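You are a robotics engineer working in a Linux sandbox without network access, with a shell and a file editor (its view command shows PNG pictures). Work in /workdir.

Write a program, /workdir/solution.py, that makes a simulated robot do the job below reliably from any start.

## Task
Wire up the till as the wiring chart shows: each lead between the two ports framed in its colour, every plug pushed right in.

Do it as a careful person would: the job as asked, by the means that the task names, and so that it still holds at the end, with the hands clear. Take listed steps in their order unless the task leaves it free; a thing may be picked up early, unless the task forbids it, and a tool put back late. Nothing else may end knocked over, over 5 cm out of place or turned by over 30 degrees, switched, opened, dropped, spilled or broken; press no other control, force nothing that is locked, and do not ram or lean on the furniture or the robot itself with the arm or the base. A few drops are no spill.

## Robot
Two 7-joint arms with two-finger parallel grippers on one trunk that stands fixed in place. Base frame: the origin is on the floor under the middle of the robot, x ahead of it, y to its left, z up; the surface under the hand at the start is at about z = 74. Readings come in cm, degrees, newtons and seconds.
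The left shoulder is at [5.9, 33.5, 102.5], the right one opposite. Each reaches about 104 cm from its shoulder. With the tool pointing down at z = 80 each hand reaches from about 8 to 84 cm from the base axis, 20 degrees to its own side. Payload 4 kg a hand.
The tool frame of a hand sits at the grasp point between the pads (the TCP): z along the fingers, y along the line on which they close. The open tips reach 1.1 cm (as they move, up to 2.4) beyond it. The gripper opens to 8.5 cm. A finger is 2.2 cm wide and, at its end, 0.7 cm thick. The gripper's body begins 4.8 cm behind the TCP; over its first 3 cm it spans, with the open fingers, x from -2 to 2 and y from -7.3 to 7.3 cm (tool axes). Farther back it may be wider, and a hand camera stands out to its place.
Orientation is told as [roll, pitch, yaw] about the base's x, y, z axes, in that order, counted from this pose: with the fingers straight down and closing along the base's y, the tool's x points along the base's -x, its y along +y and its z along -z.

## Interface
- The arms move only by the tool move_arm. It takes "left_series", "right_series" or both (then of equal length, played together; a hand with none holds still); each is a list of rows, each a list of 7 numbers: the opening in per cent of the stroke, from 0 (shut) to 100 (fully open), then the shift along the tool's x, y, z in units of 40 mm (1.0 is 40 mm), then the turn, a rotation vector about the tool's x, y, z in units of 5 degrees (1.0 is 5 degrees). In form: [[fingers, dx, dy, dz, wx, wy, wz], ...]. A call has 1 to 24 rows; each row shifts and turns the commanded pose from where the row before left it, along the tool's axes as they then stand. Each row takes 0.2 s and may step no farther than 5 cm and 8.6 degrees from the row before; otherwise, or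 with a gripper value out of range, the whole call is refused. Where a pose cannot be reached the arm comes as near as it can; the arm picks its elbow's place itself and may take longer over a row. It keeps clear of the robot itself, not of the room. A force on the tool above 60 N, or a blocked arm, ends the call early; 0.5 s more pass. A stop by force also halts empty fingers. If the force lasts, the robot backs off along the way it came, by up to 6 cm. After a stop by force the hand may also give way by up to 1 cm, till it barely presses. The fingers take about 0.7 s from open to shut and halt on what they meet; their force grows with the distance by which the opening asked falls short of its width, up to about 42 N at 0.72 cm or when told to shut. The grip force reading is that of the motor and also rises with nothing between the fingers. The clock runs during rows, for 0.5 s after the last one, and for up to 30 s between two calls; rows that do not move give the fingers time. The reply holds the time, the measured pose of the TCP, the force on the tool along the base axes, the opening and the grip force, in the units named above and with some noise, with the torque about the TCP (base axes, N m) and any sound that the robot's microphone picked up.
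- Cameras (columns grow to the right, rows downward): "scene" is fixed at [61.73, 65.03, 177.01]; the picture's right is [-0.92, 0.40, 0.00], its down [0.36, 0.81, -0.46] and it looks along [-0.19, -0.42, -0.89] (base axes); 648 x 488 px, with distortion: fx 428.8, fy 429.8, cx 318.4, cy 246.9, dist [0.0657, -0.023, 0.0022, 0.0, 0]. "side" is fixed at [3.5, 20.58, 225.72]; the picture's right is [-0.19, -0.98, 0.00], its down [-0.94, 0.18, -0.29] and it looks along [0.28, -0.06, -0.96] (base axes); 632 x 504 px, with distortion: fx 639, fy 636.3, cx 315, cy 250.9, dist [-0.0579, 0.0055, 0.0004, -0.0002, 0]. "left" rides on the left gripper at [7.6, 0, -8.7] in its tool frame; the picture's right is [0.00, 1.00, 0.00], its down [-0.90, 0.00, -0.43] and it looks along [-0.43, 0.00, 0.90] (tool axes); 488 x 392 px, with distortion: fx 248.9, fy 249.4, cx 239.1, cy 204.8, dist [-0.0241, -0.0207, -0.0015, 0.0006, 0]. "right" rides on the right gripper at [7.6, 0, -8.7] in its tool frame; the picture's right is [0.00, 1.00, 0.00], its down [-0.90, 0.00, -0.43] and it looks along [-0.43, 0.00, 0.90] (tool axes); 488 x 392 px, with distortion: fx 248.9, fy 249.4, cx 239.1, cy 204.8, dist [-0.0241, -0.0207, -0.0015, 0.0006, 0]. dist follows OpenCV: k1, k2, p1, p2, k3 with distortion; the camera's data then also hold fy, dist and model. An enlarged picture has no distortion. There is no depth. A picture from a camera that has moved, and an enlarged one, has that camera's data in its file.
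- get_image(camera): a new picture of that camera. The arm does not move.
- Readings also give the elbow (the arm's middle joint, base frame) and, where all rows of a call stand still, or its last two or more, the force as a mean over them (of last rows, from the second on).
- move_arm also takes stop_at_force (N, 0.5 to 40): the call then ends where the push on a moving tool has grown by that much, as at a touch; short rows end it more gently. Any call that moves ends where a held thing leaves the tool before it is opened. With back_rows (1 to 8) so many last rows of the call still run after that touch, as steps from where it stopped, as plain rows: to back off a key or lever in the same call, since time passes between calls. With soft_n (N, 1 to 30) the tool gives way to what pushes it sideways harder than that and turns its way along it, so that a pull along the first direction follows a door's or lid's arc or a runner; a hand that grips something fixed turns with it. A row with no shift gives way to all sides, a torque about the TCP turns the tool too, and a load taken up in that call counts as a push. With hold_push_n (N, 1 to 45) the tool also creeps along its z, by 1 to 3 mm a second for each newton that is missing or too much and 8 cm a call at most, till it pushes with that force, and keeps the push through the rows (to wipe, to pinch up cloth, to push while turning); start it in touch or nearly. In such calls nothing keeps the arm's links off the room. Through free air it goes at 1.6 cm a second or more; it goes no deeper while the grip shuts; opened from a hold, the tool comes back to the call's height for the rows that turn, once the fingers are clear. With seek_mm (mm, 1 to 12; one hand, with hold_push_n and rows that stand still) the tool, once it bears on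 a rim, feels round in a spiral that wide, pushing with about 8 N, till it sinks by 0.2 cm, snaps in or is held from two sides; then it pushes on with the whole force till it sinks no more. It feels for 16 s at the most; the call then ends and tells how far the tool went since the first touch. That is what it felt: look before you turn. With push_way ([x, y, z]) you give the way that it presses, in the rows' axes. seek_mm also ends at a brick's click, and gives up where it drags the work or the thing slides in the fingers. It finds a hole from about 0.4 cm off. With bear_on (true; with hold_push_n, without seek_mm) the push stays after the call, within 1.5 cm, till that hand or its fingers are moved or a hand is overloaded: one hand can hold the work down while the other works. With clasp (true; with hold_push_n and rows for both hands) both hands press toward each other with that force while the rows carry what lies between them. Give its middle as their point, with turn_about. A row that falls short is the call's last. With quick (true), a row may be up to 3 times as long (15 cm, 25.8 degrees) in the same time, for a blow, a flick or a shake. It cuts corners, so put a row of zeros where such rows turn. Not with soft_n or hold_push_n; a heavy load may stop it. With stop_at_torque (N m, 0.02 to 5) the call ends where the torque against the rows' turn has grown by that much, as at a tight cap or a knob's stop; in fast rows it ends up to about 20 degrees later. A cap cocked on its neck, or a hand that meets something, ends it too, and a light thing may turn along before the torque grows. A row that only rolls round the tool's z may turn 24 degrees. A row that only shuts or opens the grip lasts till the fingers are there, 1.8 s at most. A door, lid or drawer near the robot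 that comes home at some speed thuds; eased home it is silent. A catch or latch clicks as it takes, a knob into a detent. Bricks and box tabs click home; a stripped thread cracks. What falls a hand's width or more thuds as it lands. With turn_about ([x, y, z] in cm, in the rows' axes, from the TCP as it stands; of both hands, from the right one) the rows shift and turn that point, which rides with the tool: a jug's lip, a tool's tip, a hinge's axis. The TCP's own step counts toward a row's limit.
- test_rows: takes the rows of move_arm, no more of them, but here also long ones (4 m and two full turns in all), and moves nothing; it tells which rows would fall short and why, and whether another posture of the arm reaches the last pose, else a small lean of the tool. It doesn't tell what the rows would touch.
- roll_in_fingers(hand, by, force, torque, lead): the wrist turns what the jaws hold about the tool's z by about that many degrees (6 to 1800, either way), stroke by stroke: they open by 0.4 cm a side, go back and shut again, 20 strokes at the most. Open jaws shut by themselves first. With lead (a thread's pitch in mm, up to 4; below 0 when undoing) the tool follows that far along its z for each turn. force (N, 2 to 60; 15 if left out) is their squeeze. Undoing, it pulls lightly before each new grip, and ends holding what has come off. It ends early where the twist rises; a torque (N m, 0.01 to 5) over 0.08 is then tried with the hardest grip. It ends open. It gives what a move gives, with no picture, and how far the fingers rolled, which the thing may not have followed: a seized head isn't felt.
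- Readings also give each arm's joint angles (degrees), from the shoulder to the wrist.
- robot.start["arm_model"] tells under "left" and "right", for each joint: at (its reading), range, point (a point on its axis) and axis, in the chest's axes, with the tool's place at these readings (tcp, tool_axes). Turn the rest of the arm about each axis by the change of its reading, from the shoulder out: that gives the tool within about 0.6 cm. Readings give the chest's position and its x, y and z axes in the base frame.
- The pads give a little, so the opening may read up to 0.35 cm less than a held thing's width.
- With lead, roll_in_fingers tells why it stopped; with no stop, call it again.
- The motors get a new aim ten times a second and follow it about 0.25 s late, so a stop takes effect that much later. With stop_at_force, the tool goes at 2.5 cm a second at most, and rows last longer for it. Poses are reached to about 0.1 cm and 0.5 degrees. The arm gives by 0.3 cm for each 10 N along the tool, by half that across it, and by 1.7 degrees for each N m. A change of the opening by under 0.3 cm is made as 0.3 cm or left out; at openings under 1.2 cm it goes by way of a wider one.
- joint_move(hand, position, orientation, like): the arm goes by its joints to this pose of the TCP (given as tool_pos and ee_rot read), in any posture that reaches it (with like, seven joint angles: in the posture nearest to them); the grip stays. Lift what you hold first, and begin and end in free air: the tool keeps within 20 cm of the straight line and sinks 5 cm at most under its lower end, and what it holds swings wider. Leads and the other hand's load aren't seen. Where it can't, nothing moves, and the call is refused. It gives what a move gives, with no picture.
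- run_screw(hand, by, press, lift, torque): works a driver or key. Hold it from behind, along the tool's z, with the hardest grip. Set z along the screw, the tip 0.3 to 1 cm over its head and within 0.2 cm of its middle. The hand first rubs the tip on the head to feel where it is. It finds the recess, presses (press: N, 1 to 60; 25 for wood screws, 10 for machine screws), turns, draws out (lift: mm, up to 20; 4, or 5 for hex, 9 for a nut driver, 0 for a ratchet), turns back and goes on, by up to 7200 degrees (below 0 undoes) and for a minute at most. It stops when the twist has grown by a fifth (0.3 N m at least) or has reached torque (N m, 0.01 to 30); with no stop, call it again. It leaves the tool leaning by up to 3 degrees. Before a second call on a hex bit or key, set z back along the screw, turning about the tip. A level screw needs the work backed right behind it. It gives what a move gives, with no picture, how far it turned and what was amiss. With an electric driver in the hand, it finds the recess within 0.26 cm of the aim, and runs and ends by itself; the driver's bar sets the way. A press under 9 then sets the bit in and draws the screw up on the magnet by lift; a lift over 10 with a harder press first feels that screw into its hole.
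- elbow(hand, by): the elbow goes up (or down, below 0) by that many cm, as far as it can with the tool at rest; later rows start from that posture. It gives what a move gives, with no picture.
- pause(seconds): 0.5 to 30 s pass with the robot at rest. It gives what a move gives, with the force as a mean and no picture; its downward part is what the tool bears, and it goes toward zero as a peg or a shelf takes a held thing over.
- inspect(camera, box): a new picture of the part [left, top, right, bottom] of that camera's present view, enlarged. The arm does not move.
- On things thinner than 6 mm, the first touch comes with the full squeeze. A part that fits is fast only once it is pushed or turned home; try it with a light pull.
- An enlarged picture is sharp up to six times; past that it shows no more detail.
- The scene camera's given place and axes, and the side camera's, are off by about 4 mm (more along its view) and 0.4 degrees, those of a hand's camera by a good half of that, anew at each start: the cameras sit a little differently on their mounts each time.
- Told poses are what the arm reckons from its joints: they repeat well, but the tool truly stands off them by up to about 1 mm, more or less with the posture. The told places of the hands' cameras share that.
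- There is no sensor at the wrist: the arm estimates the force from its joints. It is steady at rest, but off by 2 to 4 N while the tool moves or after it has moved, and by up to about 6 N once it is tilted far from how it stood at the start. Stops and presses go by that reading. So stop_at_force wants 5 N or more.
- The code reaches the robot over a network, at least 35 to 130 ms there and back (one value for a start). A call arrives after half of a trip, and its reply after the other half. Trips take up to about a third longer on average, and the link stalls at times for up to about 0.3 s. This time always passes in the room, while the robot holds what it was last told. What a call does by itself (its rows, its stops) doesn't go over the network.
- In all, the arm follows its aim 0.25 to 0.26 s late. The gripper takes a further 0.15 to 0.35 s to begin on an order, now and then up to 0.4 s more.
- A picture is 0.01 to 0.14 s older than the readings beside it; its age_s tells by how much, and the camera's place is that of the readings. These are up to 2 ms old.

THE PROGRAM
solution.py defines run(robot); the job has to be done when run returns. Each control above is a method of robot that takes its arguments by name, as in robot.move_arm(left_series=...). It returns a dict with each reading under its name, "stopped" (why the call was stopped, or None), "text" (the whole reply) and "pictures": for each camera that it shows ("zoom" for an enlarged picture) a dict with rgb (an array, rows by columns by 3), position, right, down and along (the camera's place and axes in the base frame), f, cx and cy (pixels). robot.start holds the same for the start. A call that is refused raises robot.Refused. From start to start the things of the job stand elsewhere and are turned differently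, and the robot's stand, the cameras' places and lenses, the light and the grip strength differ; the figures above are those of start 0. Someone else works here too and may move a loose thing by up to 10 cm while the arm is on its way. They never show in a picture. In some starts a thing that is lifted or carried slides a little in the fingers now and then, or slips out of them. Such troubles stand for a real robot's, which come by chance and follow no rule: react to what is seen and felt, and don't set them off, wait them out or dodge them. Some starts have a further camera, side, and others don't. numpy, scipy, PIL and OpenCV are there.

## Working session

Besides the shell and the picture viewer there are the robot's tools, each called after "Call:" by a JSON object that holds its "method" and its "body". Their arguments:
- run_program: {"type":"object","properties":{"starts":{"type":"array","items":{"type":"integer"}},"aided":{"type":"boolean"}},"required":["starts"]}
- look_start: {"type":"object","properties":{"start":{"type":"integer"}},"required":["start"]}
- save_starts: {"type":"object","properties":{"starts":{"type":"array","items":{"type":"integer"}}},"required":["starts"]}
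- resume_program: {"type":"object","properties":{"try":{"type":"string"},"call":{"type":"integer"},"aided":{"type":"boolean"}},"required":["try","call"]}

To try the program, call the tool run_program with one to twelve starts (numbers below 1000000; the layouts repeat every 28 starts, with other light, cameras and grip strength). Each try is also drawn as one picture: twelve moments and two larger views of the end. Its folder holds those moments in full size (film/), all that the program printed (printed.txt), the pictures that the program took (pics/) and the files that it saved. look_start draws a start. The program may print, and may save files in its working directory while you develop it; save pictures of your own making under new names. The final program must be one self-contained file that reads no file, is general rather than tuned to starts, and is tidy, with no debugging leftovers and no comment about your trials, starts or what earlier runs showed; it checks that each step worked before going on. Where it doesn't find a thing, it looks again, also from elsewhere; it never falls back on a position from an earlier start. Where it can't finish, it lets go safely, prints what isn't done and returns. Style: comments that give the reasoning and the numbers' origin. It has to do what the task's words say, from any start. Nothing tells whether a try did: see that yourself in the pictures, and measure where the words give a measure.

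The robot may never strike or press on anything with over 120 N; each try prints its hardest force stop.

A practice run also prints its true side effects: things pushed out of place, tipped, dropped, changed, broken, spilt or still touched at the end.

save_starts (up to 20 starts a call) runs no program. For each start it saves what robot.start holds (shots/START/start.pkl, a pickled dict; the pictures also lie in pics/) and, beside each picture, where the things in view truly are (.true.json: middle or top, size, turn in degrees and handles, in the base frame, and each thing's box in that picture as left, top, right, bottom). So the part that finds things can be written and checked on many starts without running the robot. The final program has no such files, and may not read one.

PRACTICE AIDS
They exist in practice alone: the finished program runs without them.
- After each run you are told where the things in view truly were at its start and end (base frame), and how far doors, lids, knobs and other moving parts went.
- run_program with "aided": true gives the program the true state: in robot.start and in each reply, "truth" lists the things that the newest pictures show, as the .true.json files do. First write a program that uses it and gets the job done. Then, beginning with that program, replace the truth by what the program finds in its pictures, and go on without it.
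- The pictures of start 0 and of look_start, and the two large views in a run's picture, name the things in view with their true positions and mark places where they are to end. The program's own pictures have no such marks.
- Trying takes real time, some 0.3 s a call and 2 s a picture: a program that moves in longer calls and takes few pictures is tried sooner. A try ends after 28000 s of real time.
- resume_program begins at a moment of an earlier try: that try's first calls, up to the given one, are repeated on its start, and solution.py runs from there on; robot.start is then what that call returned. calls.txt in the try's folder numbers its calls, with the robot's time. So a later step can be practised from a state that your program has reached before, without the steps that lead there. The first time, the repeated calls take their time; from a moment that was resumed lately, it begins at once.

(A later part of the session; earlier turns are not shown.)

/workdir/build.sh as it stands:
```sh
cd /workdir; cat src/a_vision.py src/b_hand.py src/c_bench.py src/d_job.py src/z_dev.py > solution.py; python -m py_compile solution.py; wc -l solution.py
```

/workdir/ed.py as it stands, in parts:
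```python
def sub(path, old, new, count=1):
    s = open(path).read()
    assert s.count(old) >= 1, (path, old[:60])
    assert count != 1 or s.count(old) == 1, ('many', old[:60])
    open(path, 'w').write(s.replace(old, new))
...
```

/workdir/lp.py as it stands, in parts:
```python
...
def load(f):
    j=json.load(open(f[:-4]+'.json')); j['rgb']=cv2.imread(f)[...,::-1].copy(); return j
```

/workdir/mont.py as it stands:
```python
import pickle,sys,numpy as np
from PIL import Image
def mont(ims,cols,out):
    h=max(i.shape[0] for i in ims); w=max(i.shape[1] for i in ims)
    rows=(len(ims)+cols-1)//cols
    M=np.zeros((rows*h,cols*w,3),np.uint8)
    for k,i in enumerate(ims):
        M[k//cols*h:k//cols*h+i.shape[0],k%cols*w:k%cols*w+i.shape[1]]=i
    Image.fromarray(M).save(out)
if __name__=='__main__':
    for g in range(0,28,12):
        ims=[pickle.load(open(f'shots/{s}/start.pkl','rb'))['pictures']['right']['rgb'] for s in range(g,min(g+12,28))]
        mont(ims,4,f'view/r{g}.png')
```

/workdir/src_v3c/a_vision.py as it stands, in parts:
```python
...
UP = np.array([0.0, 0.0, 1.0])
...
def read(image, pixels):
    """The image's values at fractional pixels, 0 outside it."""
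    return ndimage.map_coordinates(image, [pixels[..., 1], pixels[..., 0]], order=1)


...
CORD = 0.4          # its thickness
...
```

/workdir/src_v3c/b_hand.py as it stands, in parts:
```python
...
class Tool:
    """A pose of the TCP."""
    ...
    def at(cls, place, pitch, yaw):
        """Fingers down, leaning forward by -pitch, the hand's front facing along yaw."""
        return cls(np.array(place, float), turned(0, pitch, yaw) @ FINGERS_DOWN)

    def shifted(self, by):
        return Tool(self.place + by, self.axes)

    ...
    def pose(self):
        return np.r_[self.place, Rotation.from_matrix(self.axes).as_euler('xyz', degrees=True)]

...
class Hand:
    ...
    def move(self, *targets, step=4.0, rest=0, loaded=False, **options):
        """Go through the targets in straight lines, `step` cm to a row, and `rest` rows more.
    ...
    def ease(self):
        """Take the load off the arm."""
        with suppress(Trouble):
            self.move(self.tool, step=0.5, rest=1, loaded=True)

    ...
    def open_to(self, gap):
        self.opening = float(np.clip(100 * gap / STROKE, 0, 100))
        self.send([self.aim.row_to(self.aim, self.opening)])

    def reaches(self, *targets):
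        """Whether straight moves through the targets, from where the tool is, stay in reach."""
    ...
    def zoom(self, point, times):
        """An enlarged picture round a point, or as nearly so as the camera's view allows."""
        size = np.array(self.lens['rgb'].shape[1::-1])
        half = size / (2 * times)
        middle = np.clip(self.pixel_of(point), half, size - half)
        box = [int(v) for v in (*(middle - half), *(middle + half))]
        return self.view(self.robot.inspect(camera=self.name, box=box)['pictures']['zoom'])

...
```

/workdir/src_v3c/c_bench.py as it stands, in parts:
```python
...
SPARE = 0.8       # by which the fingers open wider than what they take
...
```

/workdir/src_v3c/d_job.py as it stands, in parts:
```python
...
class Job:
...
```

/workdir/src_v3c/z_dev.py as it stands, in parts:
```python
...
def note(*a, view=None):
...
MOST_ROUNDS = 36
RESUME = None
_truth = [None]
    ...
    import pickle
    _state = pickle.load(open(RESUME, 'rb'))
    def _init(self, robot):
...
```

```bash
cd /workdir; cat lg.py sv.py sh.py ps.py; ls runs | tail -30; ls runs/022_start19 | head -30
```

```text
import re,sys
# compact log: lg.py run from to
r=sys.argv[1]; a=int(sys.argv[2]) if len(sys.argv)>2 else 0; b=int(sys.argv[3]) if len(sys.argv)>3 else 99999
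full=len(sys.argv)>4
for l in open(f'runs/{r}/log.txt'):
    m=re.match(r'\[(\d+)\] *(.*)',l)
    if not m: print(l.rstrip()[:160]); continue
    if not a<=int(m[1])<=b: continue
    t=m[2]
    if not full and not re.match(r'==|TROUBLE|~|find again|lay',t): continue
    if "None ['heard: snap']" in t and not full: continue
    t=re.sub(r'stopped in row \d+ \(\w+ hand\): the force on the tool changed.*?line','FORCE',t)
    t=re.sub(r'np.float64\(([^)]*)\)',r'\1',t); t=re.sub(r' +',' ',t); t=re.sub(r'\[ ?(\S+) (\S+) \S+ -?0\. -?0\. (\S+) ?\]',lambda m:'(%.0f,%.0f,%.0f)'%tuple(float(x) for x in m.groups()) if abs(float(m[1]))>10 else m[0],t)
    t=re.sub(r'FORCE.*','FORCE',t).replace('move_arm ','')
    print(m[1],t[:230 if t.startswith('push') else 150])
import sys,re,cv2,numpy as np
from mont import mont
# sv.py run call,call,...  : survey overlays (cropped) at or before these calls
ims=[]
for a in sys.argv[1:]:
    r,cs=a.split(':')
    S=[(int(m[1]),int(m[2])) for m in re.finditer(r'^\[(\d+)\] survey .*#(\d+)',open(f'runs/{r}/log.txt').read(),re.M)]
    for c in (map(int,cs.split(',')) if cs!='all' else [s[0] for s in S]):
        k,n=([S[0]]+[s for s in S if s[0]<=c])[-1]
        im=cv2.imread(f'runs/{r}/n{n:03d}.jpg')[...,::-1].copy(); cv2.putText(im,f'{r[4:]} {k}',(4,16),0,.5,(255,0,255),2); ims.append(im)
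mont(ims,2,'view/a.png')
import sys,cv2,glob,numpy as np
from mont import mont
# usage: sh.py cols run:n,c317,f3,045_zoom ...   n: overlay, cN: last picture at or before call N, fN: film frame
def pic_of_call(run,c):
    calls=[int(l.split()[0]) for l in open(f'runs/{run}/calls.txt') if 'inspect' in l or 'get_image' in l]
    pics=sorted((p for p in glob.glob(f'runs/{run}/pics/*.png') if '/000_' not in p),key=lambda p:int(p.split('/')[-1].split('_')[0]))
    calls=calls[len(calls)-len(pics):]
    return pics[max(i for i,k in enumerate(calls) if k<=c)]
if __name__=='__main__':
    ims=[]
    for a in sys.argv[2:]:
        run,ns=a.split(':')
        for n in ns.split(','):
            if n.isdigit(): f=f'runs/{run}/n{int(n):03d}.jpg'
            elif n[0]=='c': f=pic_of_call(run,int(n[1:]))
            elif n[0]=='f': f=sorted(glob.glob(f'runs/{run}/film/*'))[int(n[1:])]
            else: f=f'runs/{run}/pics/{n}.png'
            im=cv2.imread(f)[...,::-1].copy(); cv2.putText(im,run[4:]+' '+n,(4,16),0,.5,(255,0,255),2); ims.append(im)
    mont(ims,int(sys.argv[1]),'view/a.png')
import sys,re,glob,numpy as np
rows=[]
for d in sorted(sum((glob.glob(f'runs/{a}_*') for a in sys.argv[1].split(',')),[])):
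    col=hand=None; L=[]
    for l in open(d+'/log.txt'):
        m=re.match(r"\[(\d+)\] == (\w+) \('(\w+)'",l)
        if m: col,hand=m[2],m[3]
        m=re.match(r'\[(\d+)\] push (.*)',l)
        if m:
            st=np.array([[float(x) for x in t] for t in re.findall(r'(-?[\d.]+)/(-?\d+),(-?\d+),(-?\d+)',m[2])])
            if not len(st): L.append(f'{col[0]}:-'); continue
            ok='snap' in m[2]
            L.append('%s%.0f%s'%(col[0],st[:,1].max(),'' if ok else '!'))
            if len(sys.argv)>2 and (not ok or st[:,1].max()>float(sys.argv[2])): rows.append(f"{d[5:]} {m[1]} {col} {hand} "+' '.join('%.2f/%d,%d,%d'%tuple(s) for s in st[st[:,1]>8])+' '+m[2][m[2].rindex('['):].strip()+(' SNAP' if ok else ' NO'))
    print(d[5:],' '.join(L))
print('\n'.join(rows))
020_start2
020_start21
020_start22
020_start25
020_start3
020_start5
021_start1
021_start12
021_start13
021_start14
021_start16
021_start18
021_start21
021_start22
021_start25
021_start3
021_start7
021_start8
022_start0
022_start1
022_start15
022_start19
022_start20
022_start23
022_start24
022_start26
022_start27
022_start4
022_start6
022_start9
calls.txt
film
film.png
log.txt
n001.jpg
n002.jpg
n003.jpg
n004.jpg
n005.jpg
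n006.jpg
n007.jpg
n008.jpg
n009.jpg
n010.jpg
n011.jpg
n012.jpg
n013.jpg
n014.jpg
n015.jpg
n016.jpg
n017.jpg
n018.jpg
n019.jpg
n020.jpg
n021.jpg
n022.jpg
n023.jpg
n024.jpg
n025.jpg
n026.jpg
```

```bash
cd /workdir; python lg.py 022_start19 0 640 | cut -c1-260
```

```text
48 == yellow ('left', -12.0, True) (43,4,12) (51,6,-0) 
86 == white ('right', -12.0, True) (46,-46,24) (50,-45,-2) 
127 == yellow ('left', -12.0, True) (41,14,12) (51,31,-1) 
171 == blue ('left', -12.0, True) (37,19,-24) (52,0,-0) 
211 == blue ('left', -12.0, True) (45,32,36) (51,19,-5) 
261 ~ FORCE
262 ~ FORCE
265 TROUBLE the left arm stopped: FORCE
271 == doubtful blue (52,18,-4) True 
275 ~ FORCE
276 ~ FORCE
276 TROUBLE the left arm stopped: FORCE
283 == green ('right', -12.0, True) (41,-29,-24) (51,-26,0) 
325 == green ('right', -12.0, True) (45,-20,-24) (52,-5,-0) 
367 == white ('right', -12.0, True) (42,-37,18) (52,-16,0) 
408 == red ('right', -12.0, True) (43,-2,12) (51,-35,-0) 
452 == drag red (49,-2,30) hidden False hooks {} grips 0 first False 
489 == doubtful red (52,-35,0) True 
500 == drag red (47,-0,54) hidden False hooks {} grips 0 first False 
530 == drag red (45,-0,60) hidden False hooks {} grips 0 first False 
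559 == drag red (43,-2,66) hidden False hooks {} grips 0 first False 
593 == red ('right', -12.0, True) (43,-3,60) (52,-11,0) 
598 == drag red (44,-3,62) hidden False hooks {} grips 2 first False 
617 ~ None ['heard: pop'] 
621 == doubtful red (51,-36,3) True 
634 find again red [array([ 50.1 , -25. , 78.01, 0. , 0. , -30. ])] 
```

```bash
cd /workdir; python sv.py 022_start19:48,171,283,408,452,500,559,621; python lg.py 022_start19 240 282 f | cut -c1-330;  python lg.py 022_start19 440 640 f | cut -c1-200
```

```text
259 push -1.01/1,1,-0(-0.03 -0.07 -0) -0.87/3,0,-1(0.01 -0.07 0) -0.57/5,1,2(0.01 -0.07 0) -0.48/9,1,3(-0.00 -0.05 0) -0.22/8,1,2(-0.02 -0.08 0) 0.04/9,2,-0(-0.01 -0.09 1) 0.07/14,2,3(-0.01 -0.08 1) 0.36/15,-2,3(-0.29 -0.17 1) 0.51/16
261 ~ FORCE
262 ~ FORCE
265 TROUBLE the left arm stopped: FORCE
271 survey 2 w(42,-37,18|1.2|48) g(41,-29,-24|1.0|47) g(45,-20,-18|1.0|47) r(46,-12,12|1.2|47) r(44,-2,12|1.2|47) #50
271 == doubtful blue (52,18,-4) True 
275 ~ FORCE
276 ~ FORCE
276 TROUBLE the left arm stopped: FORCE
282 survey 2 w(42,-37,18|1.2|48) g(41,-29,-24|1.0|47) g(45,-20,-18|1.0|47) r(46,-12,12|1.2|47) r(44,-2,12|1.2|47) #51
282 costs w-37:3.3 r-12:5.0g r-2:23.1g g-29:2.4r g-20:4.4r 
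446 seat port 1 [ 0.21 -0.03 0. 0. 0. 0. ] 0.88 #77
446 seat plug [-0.04 0.02 0. 0. 0. -0.54] 1.00 #78
452 survey 2 r(49,-2,30|1.2|48) #79
452 costs r-2:-0.1g 
452 == drag red (49,-2,30) hidden False hooks {} grips 0 first False 
458 pinch right 0 (38,-12,51) (38,-11,48) goal (38,-19,91) 0.04 #80
466 pinch right 0 (43,-6,32) (43,-6,38) goal (39,-3,-38) 0.14 #81
472 pinch right 180 (40,-29,122) (40,-29,122) goal (39,-36,82) 0.00 #82
476 pinched 0.20 [1.9 0.2 1.5] 
489 survey 2 r(47,-0,54|1.2|48) #83
489 == doubtful red (52,-35,0) True 
494 seat port 0 [-0.31 -0.64 0. 0. 0. 2.57] 0.85 #84
494 seat plug [-0.06 0. 0. 0. 0. 0.08] 1.00 #85
500 survey 2 r(47,-0,54|1.2|48) #86
500 costs r-0:0.0g 
500 == drag red (47,-0,54) hidden False hooks {} grips 0 first False 
507 pinch right 180 (38,-13,58) (38,-13,58) goal (39,-18,98) 0.07 #87
513 pinch right 0 (39,-29,110) (39,-29,107) goal (41,-34,110) 0.00 #88
517 pinched 0.20 [-0.4 0.2 0.7] 
530 survey 2 r(45,-0,60|1.1|48) #89
530 costs r-0:0.0g 
530 == drag red (45,-0,60) hidden False hooks {} grips 0 first False 
536 pinch right 0 (39,-12,58) (39,-12,58) goal (41,-17,113) 0.05 #90
542 pinch right 180 (39,-29,119) (39,-29,125) goal (44,-34,131) 0.00 #91
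546 pinched 0.17 [ 2.4 -1. 0.8] 
559 survey 2 r(43,-2,66|1.2|48) #92
559 costs r-2:1.9g 
559 == drag red (43,-2,66) hidden False hooks {} grips 0 first False 
567 pinch right 0 (39,-11,60) (39,-11,60) goal (32,-10,-10) 0.04 #93
573 pinch right 180 (39,-29,144) (39,-29,135) goal (42,-35,119) 0.00 #94
577 pinched 0.29 [ 0.1 -0.9 4.8] 
590 survey 2 r(43,-3,60|1.2|48) #95
590 costs r-3:3.4g 
593 == red ('right', -12.0, True) (43,-3,60) (52,-11,0) 
598 close red (44,-3,62) 0.98 moved 0.30 1.71 [0.012, 0.005, 0.024, 0.001] #96
598 == drag red (44,-3,62) hidden False hooks {} grips 2 first False 
604 pinch right 180 (39,-30,142) (39,-30,136) goal (41,-39,102) 0.00 #97
608 pinched 0.29 [0.1 0.4 1.6] 
617 ~ None ['heard: pop'] 
621 survey 2 r(49,-28,-12|1.1|12) #98
621 == doubtful red (51,-36,3) True 
626 seat port 0 [-0.9 -0.32 0. 0. 0. -0. ] 0.08 #99
630 port white (45,-31,-13) 0.27 #100
631 port green (47,-27,-16) 0.15 #101
632 port red (55,-24,25) 0.12 #102
633 port white (52,-45,19) 0.40 #103
634 find again red [array([ 50.1 , -25. , 78.01, 0. , 0. , -30. ])] 
638 seat port 0 [ 0.98 -0.42 0. 0. 0. 0.54] 0.27 #104
```

View /workdir/view/a.png

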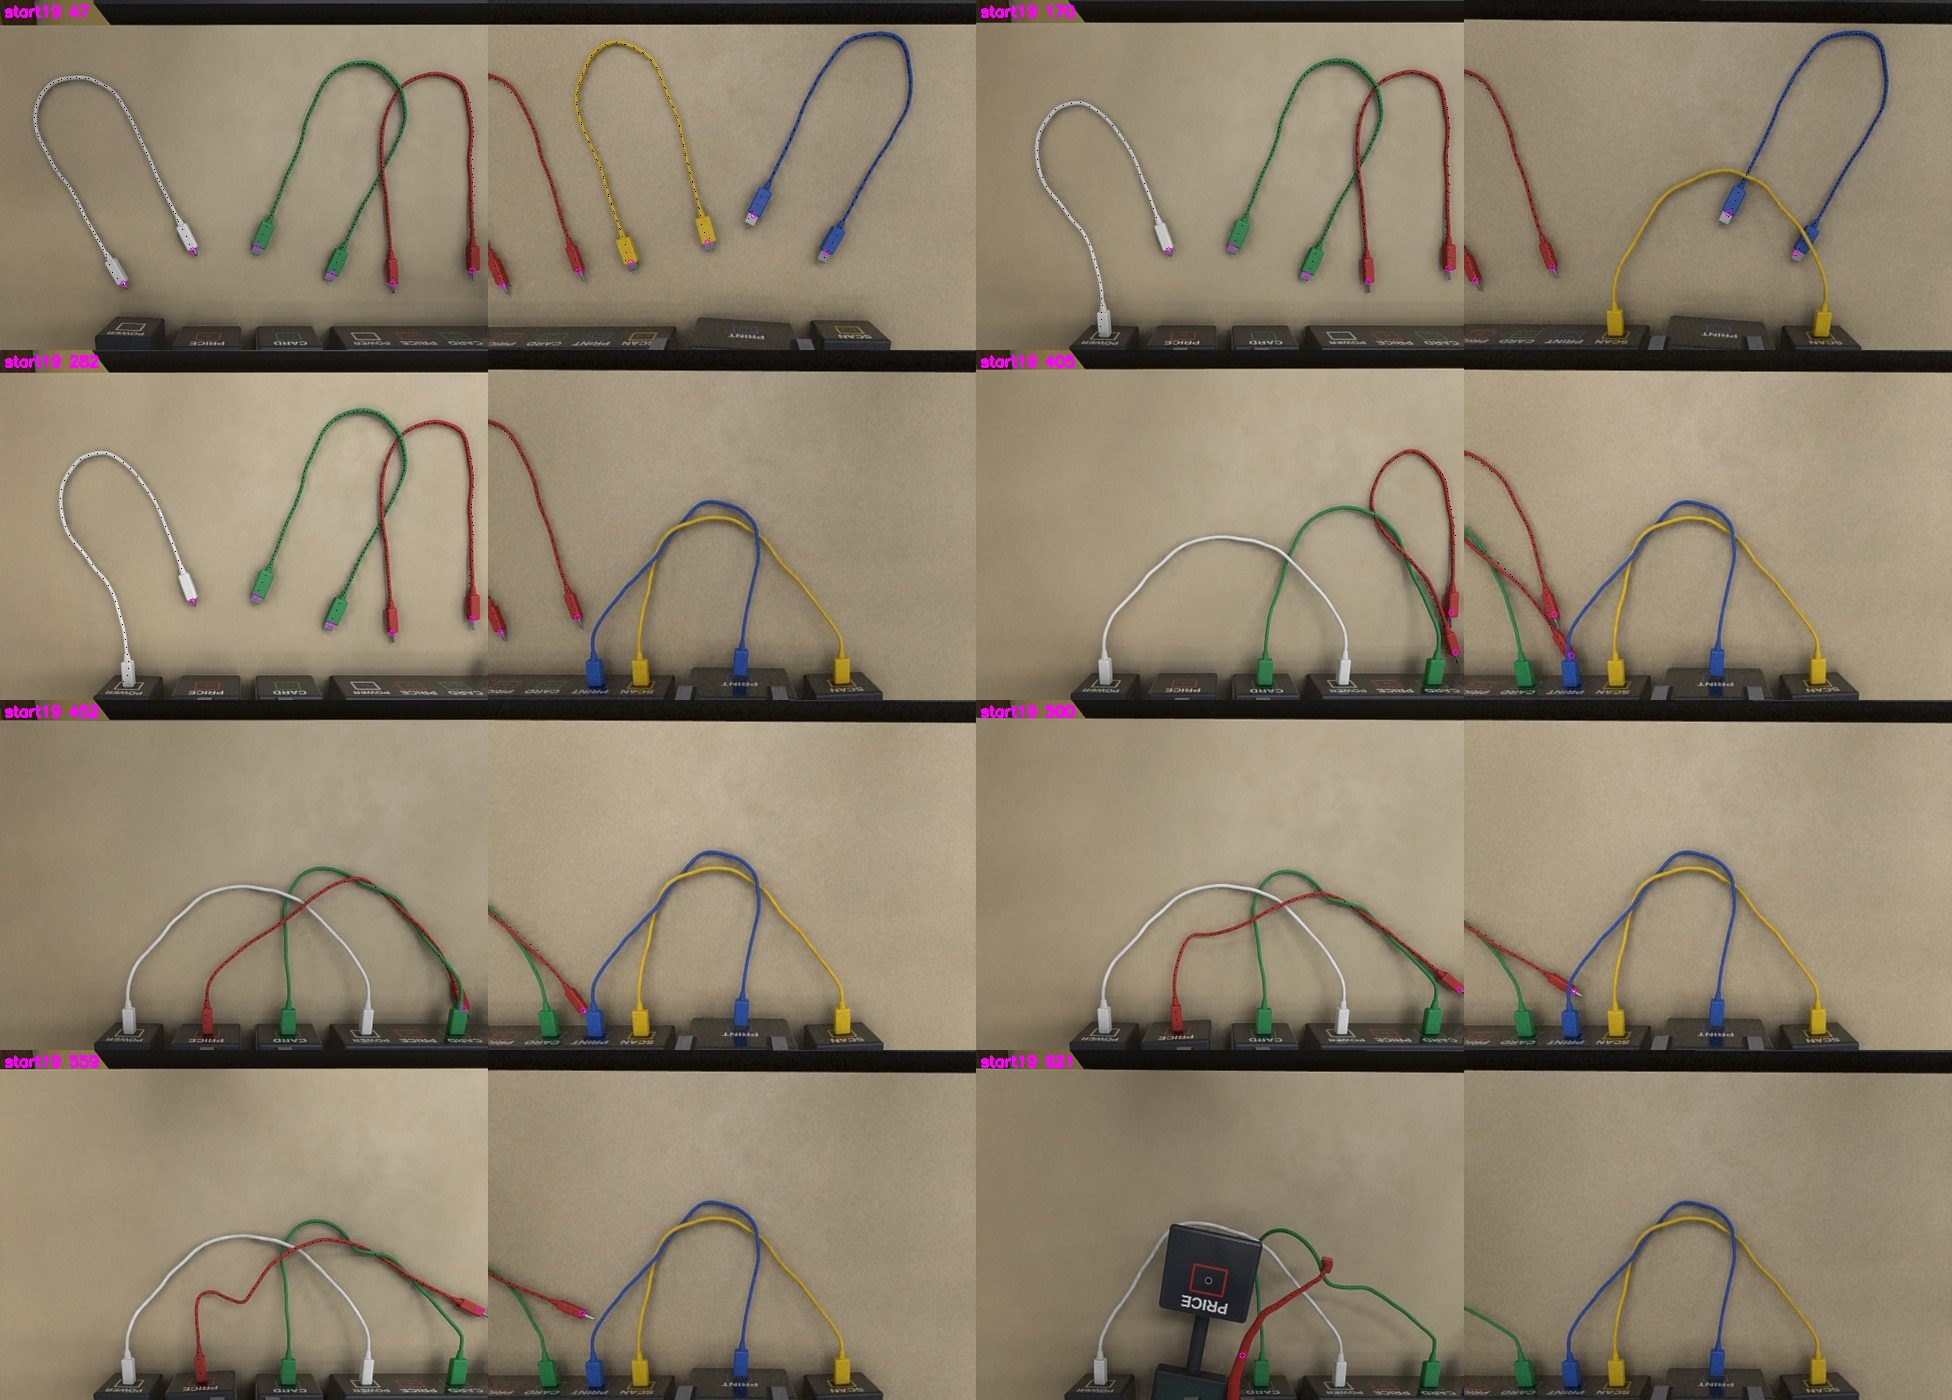

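```bash
cd /workdir; sed -n 604,622p runs/022_start19/calls.txt | cut -c1-250; ls runs/022_start19/film; ls runs/022_start19/pics | sed -n 100,125p; python sh.py 3 022_start19:97,94,91,c617,c619,c621
```

```text
604 733.5 s inspect
605 734.3 s move_arm
606 737.5 s move_arm
607 738.4 s move_arm
608 739.4 s move_arm
609 740.2 s move_arm
610 742.6 s move_arm
611 745.3 s move_arm
612 746.0 s move_arm
613 747.2 s move_arm
614 748.3 s move_arm
615 749.8 s move_arm
616 749.9 s test_rows
617 753.0 s move_arm
618 753.1 s inspect
619 753.5 s test_rows
620 754.8 s move_arm
621 754.9 s inspect
622 756.2 s move_arm
00_0s.png
01_39s.png
02_86s.png
03_125s.png
04_182s.png
05_292s.png
06_399s.png
07_611s.png
08_716s.png
09_840s.png
10_1036s.png
11_1204s.png
1085_zoom.png
1090_zoom.json
1090_zoom.png
1095_zoom.json
1095_zoom.png
1101_zoom.json
1101_zoom.png
1104_right.json
1104_right.png
1105_zoom.json
1105_zoom.png
1106_zoom.json
1106_zoom.png
1107_zoom.json
1107_zoom.png
1108_zoom.json
1108_zoom.png
1111_right.json
1111_right.png
1112_zoom.json
1112_zoom.png
1113_zoom.json
1113_zoom.png
1114_zoom.json
1114_zoom.png
1115_zoom.json
```

View /workdir/view/a.png

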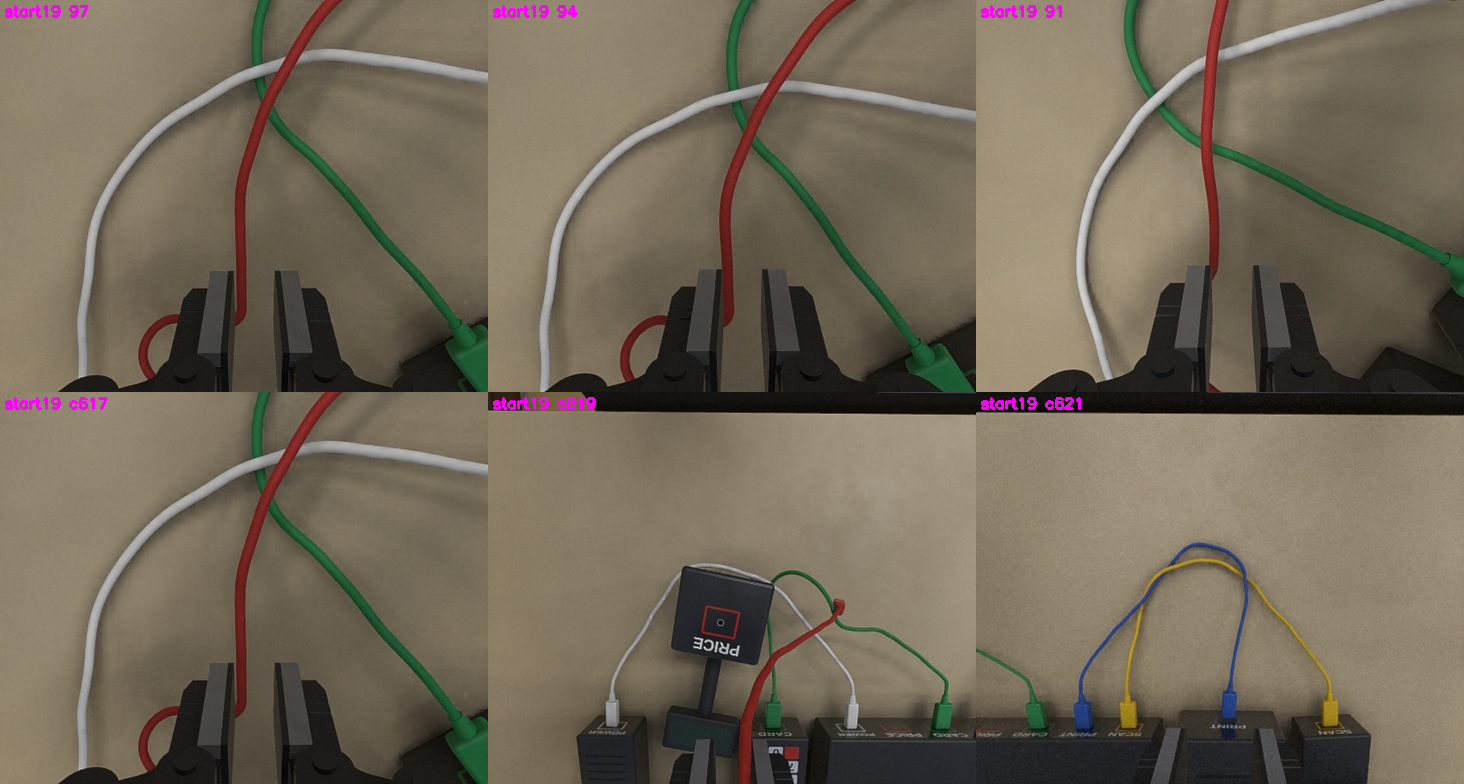

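```bash
cd /workdir; python lg.py 022_start23 0 700 | cut -c1-200; python sv.py 022_start23:48,130,180,215,260,470,500,560
```

```text
43 == white ('right', -12.0, True) (48,-24,12) (59,-35,-6) 
90 == white ('right', -12.0, True) (45,-13,48) (61,-6,0) 
129 == green ('right', -12.0, True) (57,-18,6) (62,-16,-0) 
171 == green ('right', -12.0, True) (56,-8,12) (61,5,-0) 
188 ~ FORCE
189 ~ FORCE
194 TROUBLE the right arm stopped: FORCE
200 == drag green (56,-8,6) hidden False hooks {} grips 6 first True 
213 ~ FORCE
214 ~ FORCE
217 TROUBLE the right arm stopped: FORCE
223 == doubtful white (61,-6,-0) True 
235 find again white [array([ 53.03, -3.93, 77.89, 0. , 0. , -18. ])] 
239 == mend white False True 
259 == green ('right', -12.0, True) (49,-6,18) (60,5,-0) 
276 ~ FORCE
277 ~ FORCE
282 TROUBLE the right arm stopped: FORCE
288 == drag green (50,-4,30) hidden False hooks {} grips 12 first True 
314 == green ('right', -12.0, True) (39,-7,84) (60,5,-0) 
368 == blue ('left', -12.0, True) (51,34,24) (62,10,-0) 
410 == blue ('left', -12.0, True) (46,43,78) (59,29,-1) 
461 == red ('right', -12.0, True) (53,1,-24) (61,-25,-0) 
479 ~ FORCE
480 ~ FORCE
485 TROUBLE the right arm stopped: FORCE
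492 == yellow ('left', -12.0, True) (48,24,42) (59,42,9) 
538 == drag red (60,3,12) hidden False hooks {} grips 0 first True 
583 == doubtful white (61,-36,-4) True 
592 find again white [] 
597 find again white [] 
601 find again white [] 
605 find again white [] 
605 TROUBLE a white port is not to be found 
631 == doubtful white (61,-36,-4) True 
640 find again white [] 
644 find again white [] 
648 find again white [] 
652 find again white [] 
652 TROUBLE a white port is not to be found 
681 == yellow ('right', -12.0, True) (23,-51,-174) (62,16,0) 
686 TROUBLE the yellow plug is not where it was 
```

View /workdir/view/a.png

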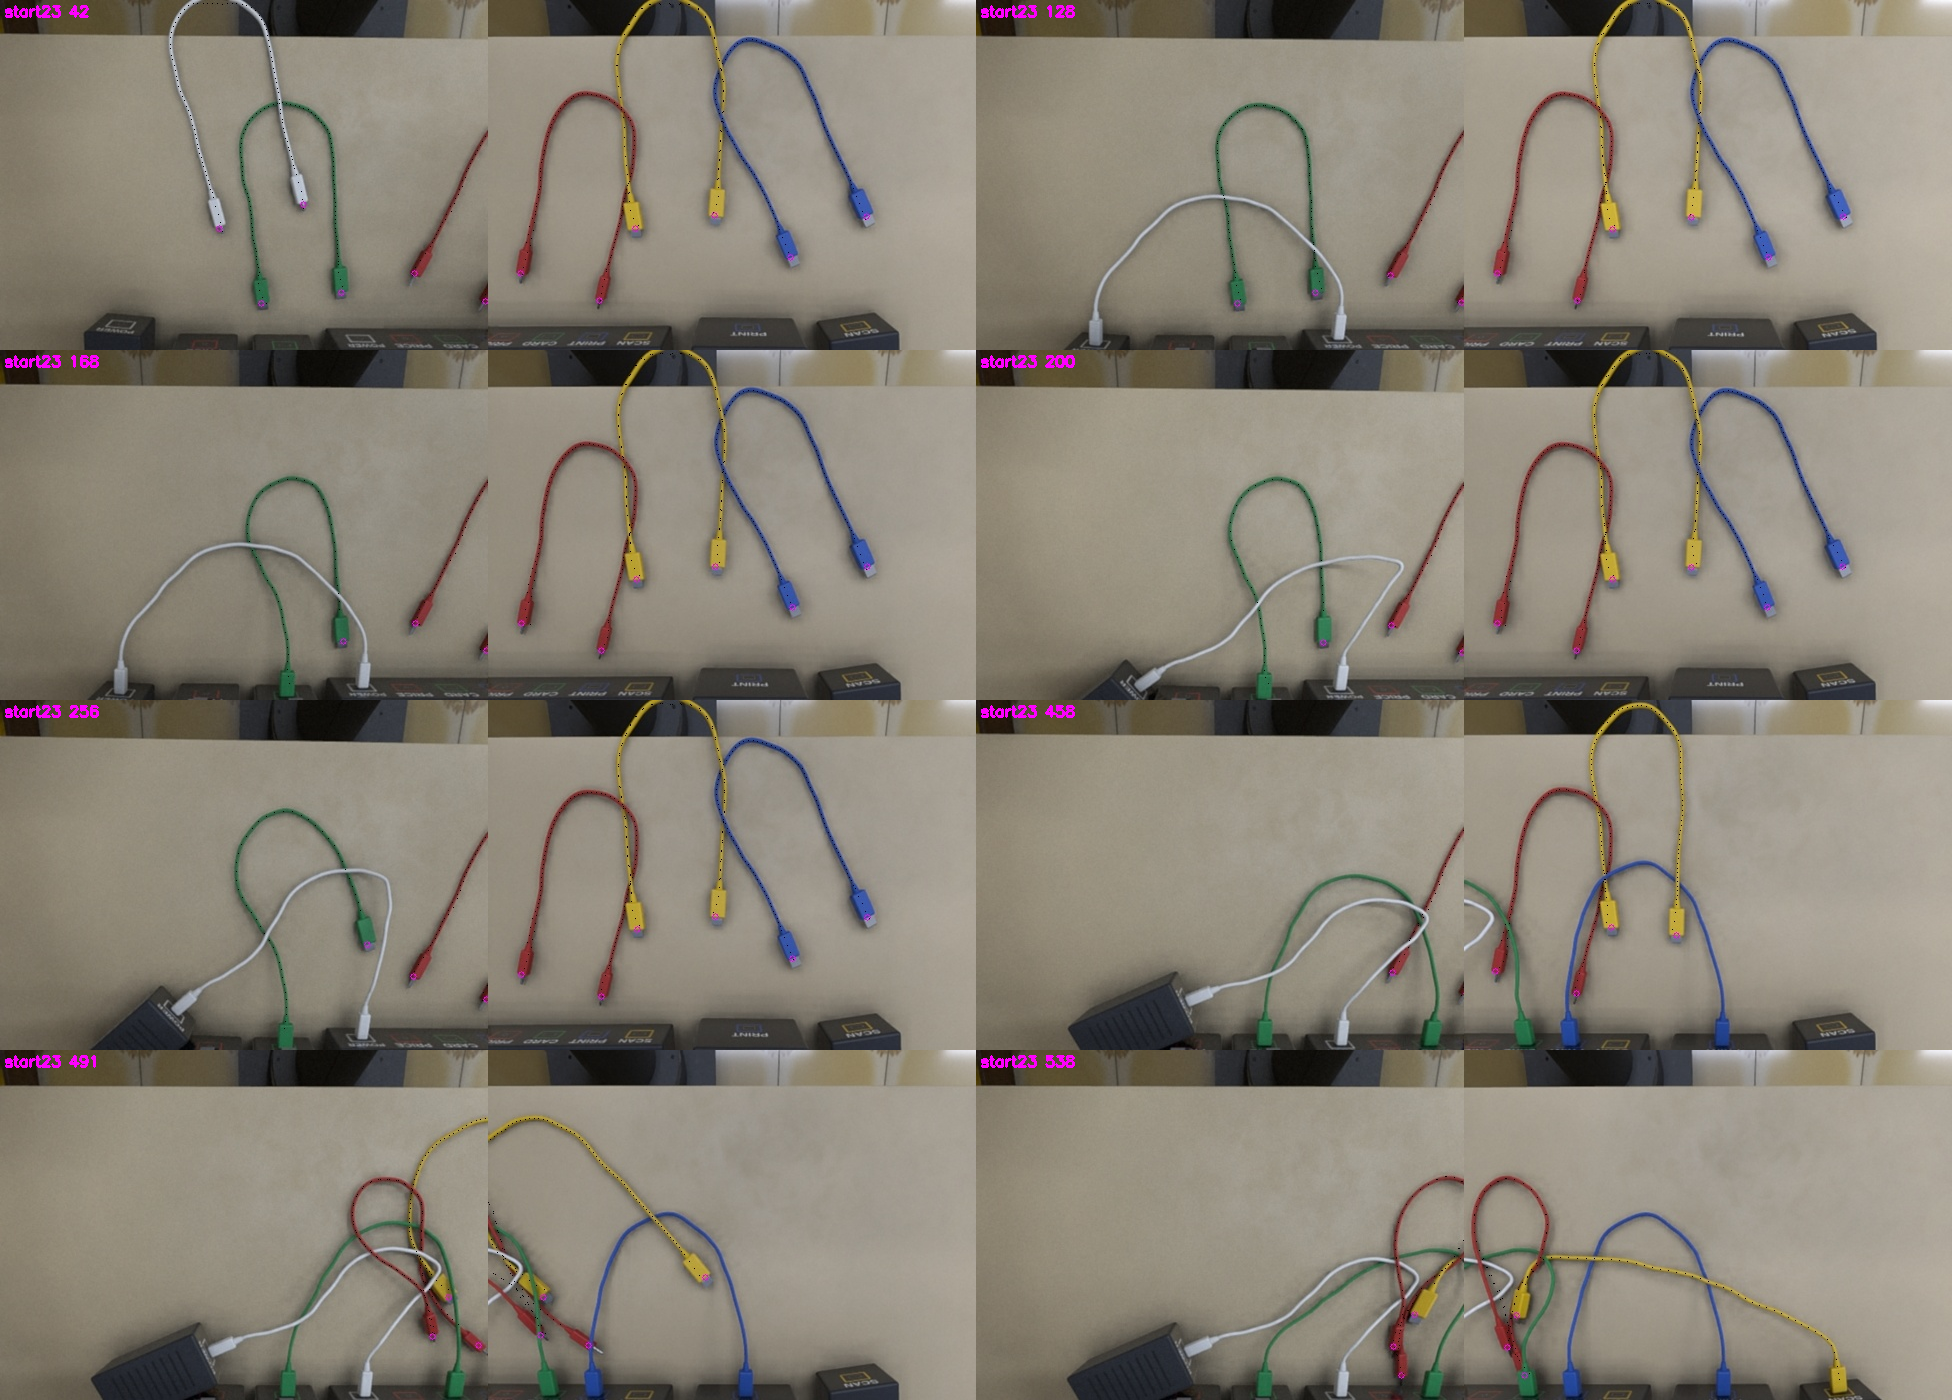

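```bash
cd /workdir; cat build.sh; cat > exp.sh <<'EOF'
#!/bin/sh
# exp.sh STATE.pkl [experiment.py]: solution.py for resume_program
python - "$1" <<'PY'
import sys,base64
s=''.join(open('src/'+f).read() for f in ('a_vision.py','b_hand.py','c_bench.py','d_job.py','z_dev.py'))
s=s.replace("RESUME = None","RESUME = %r"%base64.b64encode(open(sys.argv[1],'rb').read()))
open('solution.py','w').write(s)
PY
[ -n "$2" ] && cat "$2" >> solution.py
python -c "import solution"
EOF
python - <<'EOF'
from ed import *
sub(Z,"_state = pickle.load(open(RESUME, 'rb'))","import base64; _state = pickle.loads(base64.b64decode(RESUME))")
EOF
ls runs/022_start19/state*; mkdir -p exps; cat > exps/e1.py <<'EOF'

def _run(robot):
    job = Job(robot)
    R, L = job.hands
    R.opening = 0.0
    def both(tag):
        note(tag, R.tool.pose(), R.gap, R.force, view=R.zoom(R.tool.place + R.tool.axes[:, 2], 1.3))
        note(tag, view=L.zoom(R.tool.place + R.tool.axes[:, 2], 4))
    # the left hand watches from the side
    p = R.tool.place
    cam = np.array([42, p[1] + 38, 74 + 24.])
    for yaw in (-90, -75, -60):
        t = Tool.at(cam + [0, -10, -3], -35, yaw)
        if L.reaches(t): L.move(t); break
    both('pinched')
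    R.ease(); R.open_to(CORD + SPARE); both('open')
    R.move(R.aim.shifted(3 * UP), step=1.5); both('up3')
    R.move(R.aim.shifted(3 * UP), step=1.5); both('up6')
    R.open_to(4); both('open4')
    R.open_to(8.5); both('open8')
    R.move(R.aim.shifted(3 * UP), step=1.5); both('up9')
EOF
sh exp.sh runs/022_start19/state0584.pkl exps/e1.py
```

```text
cd /workdir; cat src/a_vision.py src/b_hand.py src/c_bench.py src/d_job.py src/z_dev.py > solution.py; python -m py_compile solution.py; wc -l solution.py
runs/022_start19/state0041.pkl
runs/022_start19/state0079.pkl
runs/022_start19/state0120.pkl
runs/022_start19/state0164.pkl
runs/022_start19/state0204.pkl
runs/022_start19/state0265.pkl
runs/022_start19/state0276.pkl
runs/022_start19/state0316.pkl
runs/022_start19/state0360.pkl
runs/022_start19/state0399.pkl
runs/022_start19/state0446.pkl
runs/022_start19/state0483.pkl
runs/022_start19/state0524.pkl
runs/022_start19/state0553.pkl
runs/022_start19/state0584.pkl
runs/022_start19/state0615.pkl
runs/022_start19/state0669.pkl
runs/022_start19/state0693.pkl
runs/022_start19/state0712.pkl
runs/022_start19/state0781.pkl
runs/022_start19/state0830.pkl
runs/022_start19/state0909.pkl
runs/022_start19/state1031.pkl
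```

Call:
{"method": "resume_program", "body": {"try": "022_start19", "call": 612}}

```text
start 19: the program ran to its end; ended at 755 s after 26 calls; force stops 0; side effects: tw red lead is still touched; picture: runs/023_start19/film.png
truly, at the start (base frame, cm): yellow lead middle [28.0, 5.8, 74.3]; yellow plug middle [41.5, 4.0, 74.5], turned -76.0 degrees; yellow plug middle [39.1, 13.7, 74.5], turned -76.0 degrees; blue lead middle [26.8, 30.4, 74.3]; blue plug middle [36.0, 20.1, 74.7], turned -117.0 degrees; blue plug middle [40.5, 29.1, 74.7], turned -117.0 degrees; green lead middle [29.5, -19.3, 74.4]; green plug middle [42.9, -19.4, 74.5], turned -111.0 degrees; green plug middle [39.6, -28.5, 74.5], turned -112.0 degrees; red lead middle [30.8, -9.8, 74.4]; red plug middle [42.7, -2.4, 74.6], turned -77.0 degrees; red plug middle [44.3, -12.3, 74.6], turned -79.0 degrees; white lead middle [30.5, -47.7, 74.3]; white plug middle [39.8, -37.8, 74.6], turned -65.0 degrees; white plug middle [44.1, -46.9, 74.6], turned -65.0 degrees; receipt printer middle [57.2, 18.0, 79.9], turned -94.0 degrees
truly, at the end (base frame, cm): yellow lead middle [38.7, 16.6, 76.0]; yellow plug middle [49.9, 6.0, 77.9], turned -90.0 degrees; yellow plug middle [49.7, 30.3, 78.0], turned -85.0 degrees; blue lead middle [37.9, 12.2, 76.1]; blue plug middle [50.1, 0.5, 78.0], turned -92.0 degrees; blue plug middle [48.8, 18.1, 78.0], turned -94.0 degrees; green lead middle [41.6, -19.5, 77.7]; green plug middle [49.9, -5.1, 78.0], turned -88.0 degrees; green plug middle [49.9, -25.5, 78.0], turned -90.0 degrees; red lead middle [43.8, -29.2, 82.6]; red plug middle [49.8, -36.1, 78.1], turned -86.0 degrees; red plug middle [42.6, -9.6, 75.7], turned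 -163.0 degrees; white lead middle [39.4, -30.5, 76.2]; white plug middle [50.0, -16.1, 78.0], turned -89.0 degrees; white plug middle [49.9, -44.8, 78.0], turned -92.0 degrees; price display middle [57.8, -35.7, 84.4], turned -87.0 degrees
```

```bash
cd /workdir; cat runs/023_start19/log.txt | cut -c1-200; python sh.py 4 023_start19:1,2,3,4,5,6,7,8,9,10,11,12
```

```text
[4] pinched [ 41.44 -38.54  76.8  179.7    0.1  102.8 ] 0.29 [0.7 0.9 1. ]  #1
[5] pinched  #2
[8] open [ 41.44 -38.53  76.82 179.7    0.1  102.8 ] 1.19 [0.7 0.5 0.9]  #3
[9] open  #4
[11] up3 [ 41.47 -38.55  79.8  179.7    0.1  102.8 ] 1.19 [-0.1  0.4  1.4]  #5
[12] up3  #6
[14] up6 [ 41.46 -38.57  82.78 179.7    0.1  102.8 ] 1.19 [-0.3 -0.7 -0.3]  #7
[15] up6  #8
[17] open4 [ 41.44 -38.57  82.75 179.8    0.1  102.8 ] 4.00 [-0.4 -0.8 -0.1]  #9
[18] open4  #10
[20] open8 [ 41.43 -38.57  82.73 179.8    0.1  102.8 ] 8.53 [-0.6 -0.8 -0.3]  #11
[21] open8  #12
[23] up9 [ 41.44 -38.57  85.76 180.     0.1  102.9 ] 8.53 [-0.5  0.6 -2. ]  #13
[24] up9  #14
```

View /workdir/view/a.png

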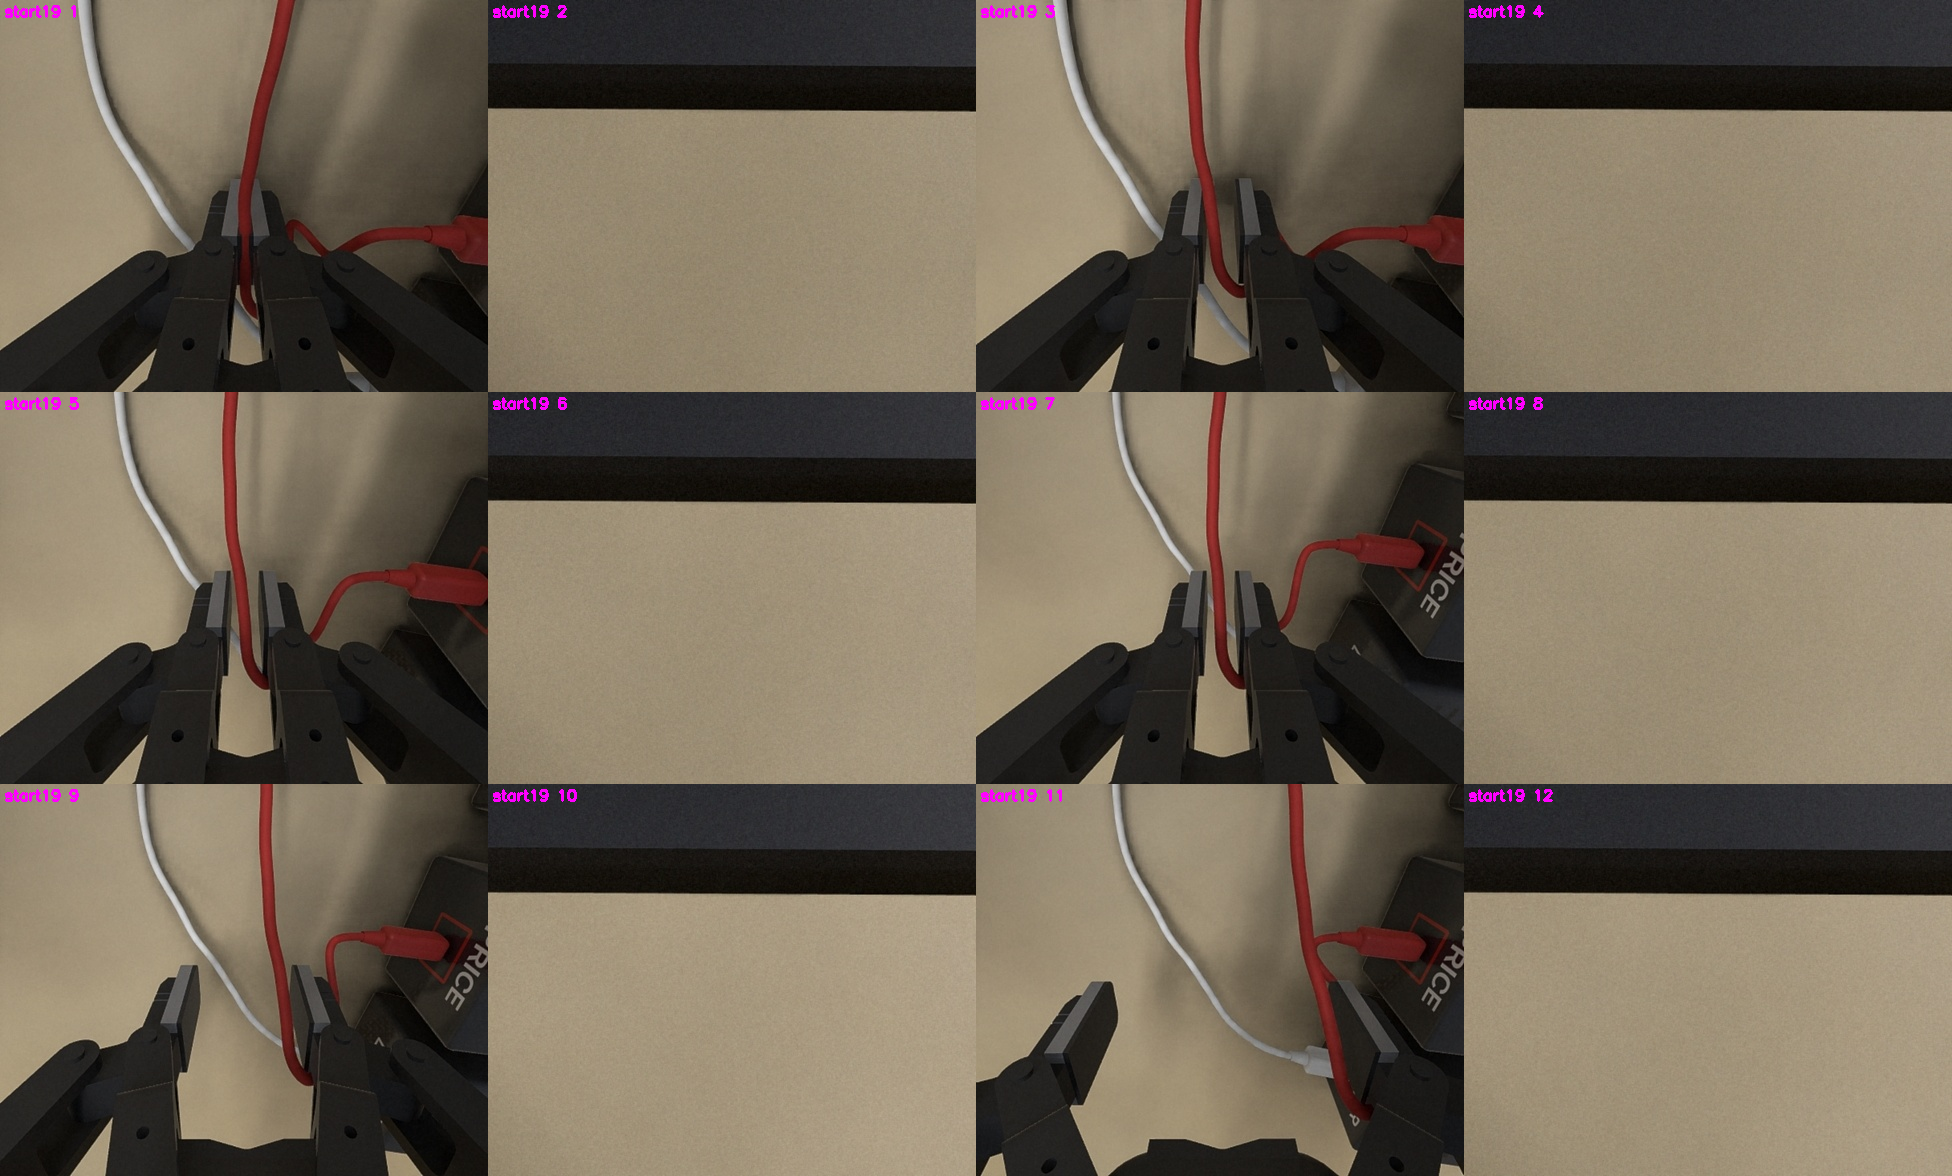

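```bash
cd /workdir; python lg.py 022_start15 | cut -c1-170; grep -n "pinch\b" runs/022_start15/log.txt | cut -c1-200
```

```text
48 == green ('right', -12.0, True) (45,-13,-6) (61,-16,-0) 
87 == white ('right', -12.0, True) (51,-35,6) (59,-35,-14) 
134 == white ('right', -12.0, True) (50,-25,6) (61,-6,-0) 
172 == yellow ('left', -12.0, True) (55,31,0) (61,42,-2) 
211 == yellow ('left', -12.0, True) (56,21,-24) (62,16,-0) 
252 == red ('right', -12.0, True) (58,4,12) (58,-26,-0) 
305 == red ('left', -12.0, True) (53,7,54) (62,-1,0) 
351 == green ('left', -12.0, True) (48,-2,42) (62,5,1) 
424 find again green [array([60.37, 5.01, 77.91, 0. , 0. , 0. ])] 
436 == drag green (62,3,-30) hidden False hooks {} grips 0 first False 
457 ~ None ['heard: thud'] 
463 == doubtful green (62,-16,-0) True 
474 find again green [array([ 55.64, -9.39, 77.97, 0. , 0. , -48. ])] 
478 == mend green False True 
496 == drag green (51,-2,-114) hidden False hooks {} grips 0 first False 
500 == green None (51,-2,-114) (62,5,0) 
500 == drag green (46,-1,-172) hidden True hooks {} grips 8 first False 
524 == blue ('left', -12.0, True) (52,38,12) (62,10,0) 
525 ~ None ['heard: thud'] 
541 ~ FORCE
571 == doubtful white (61,-36,-13) True 
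576 == doubtful green (61,-16,-5) True 
586 find again green [] 
592 find again green [] 
597 find again green [] 
602 find again green [] 
602 TROUBLE a green port is not to be found 
608 == doubtful green (61,-16,-5) True 
619 find again green [] 
626 find again green [] 
631 find again green [] 
635 find again green [] 
635 TROUBLE a green port is not to be found 
641 == doubtful green (61,-16,-5) True 
651 find again green [] 
656 find again green [] 
662 find again green [] 
666 find again green [] 
666 TROUBLE a green port is not to be found 
672 == doubtful green (61,-16,-5) True 
683 find again green [] 
688 find again green [] 
693 find again green [] 
697 find again green [] 
697 TROUBLE a green port is not to be found 
704 == blue ('left', -12.0, True) (50,45,72) (61,28,0) 
121:[444] pinch left 0 [52.3   3.47 74.3   0.    0.    7.67] [52.37  2.97 74.3   0.    0.   16.67] goal [39.41  1.73 74.3   0.    0.    7.67] 0.00  #85
141:[506] pinch left 0 [ 51.29   3.71  74.17   0.     0.   -49.62] [ 51.3    3.73  74.17   0.     0.   -49.62] goal [ 42.87  13.62  74.17   0.     0.   -49.62] 0.00  #96
```

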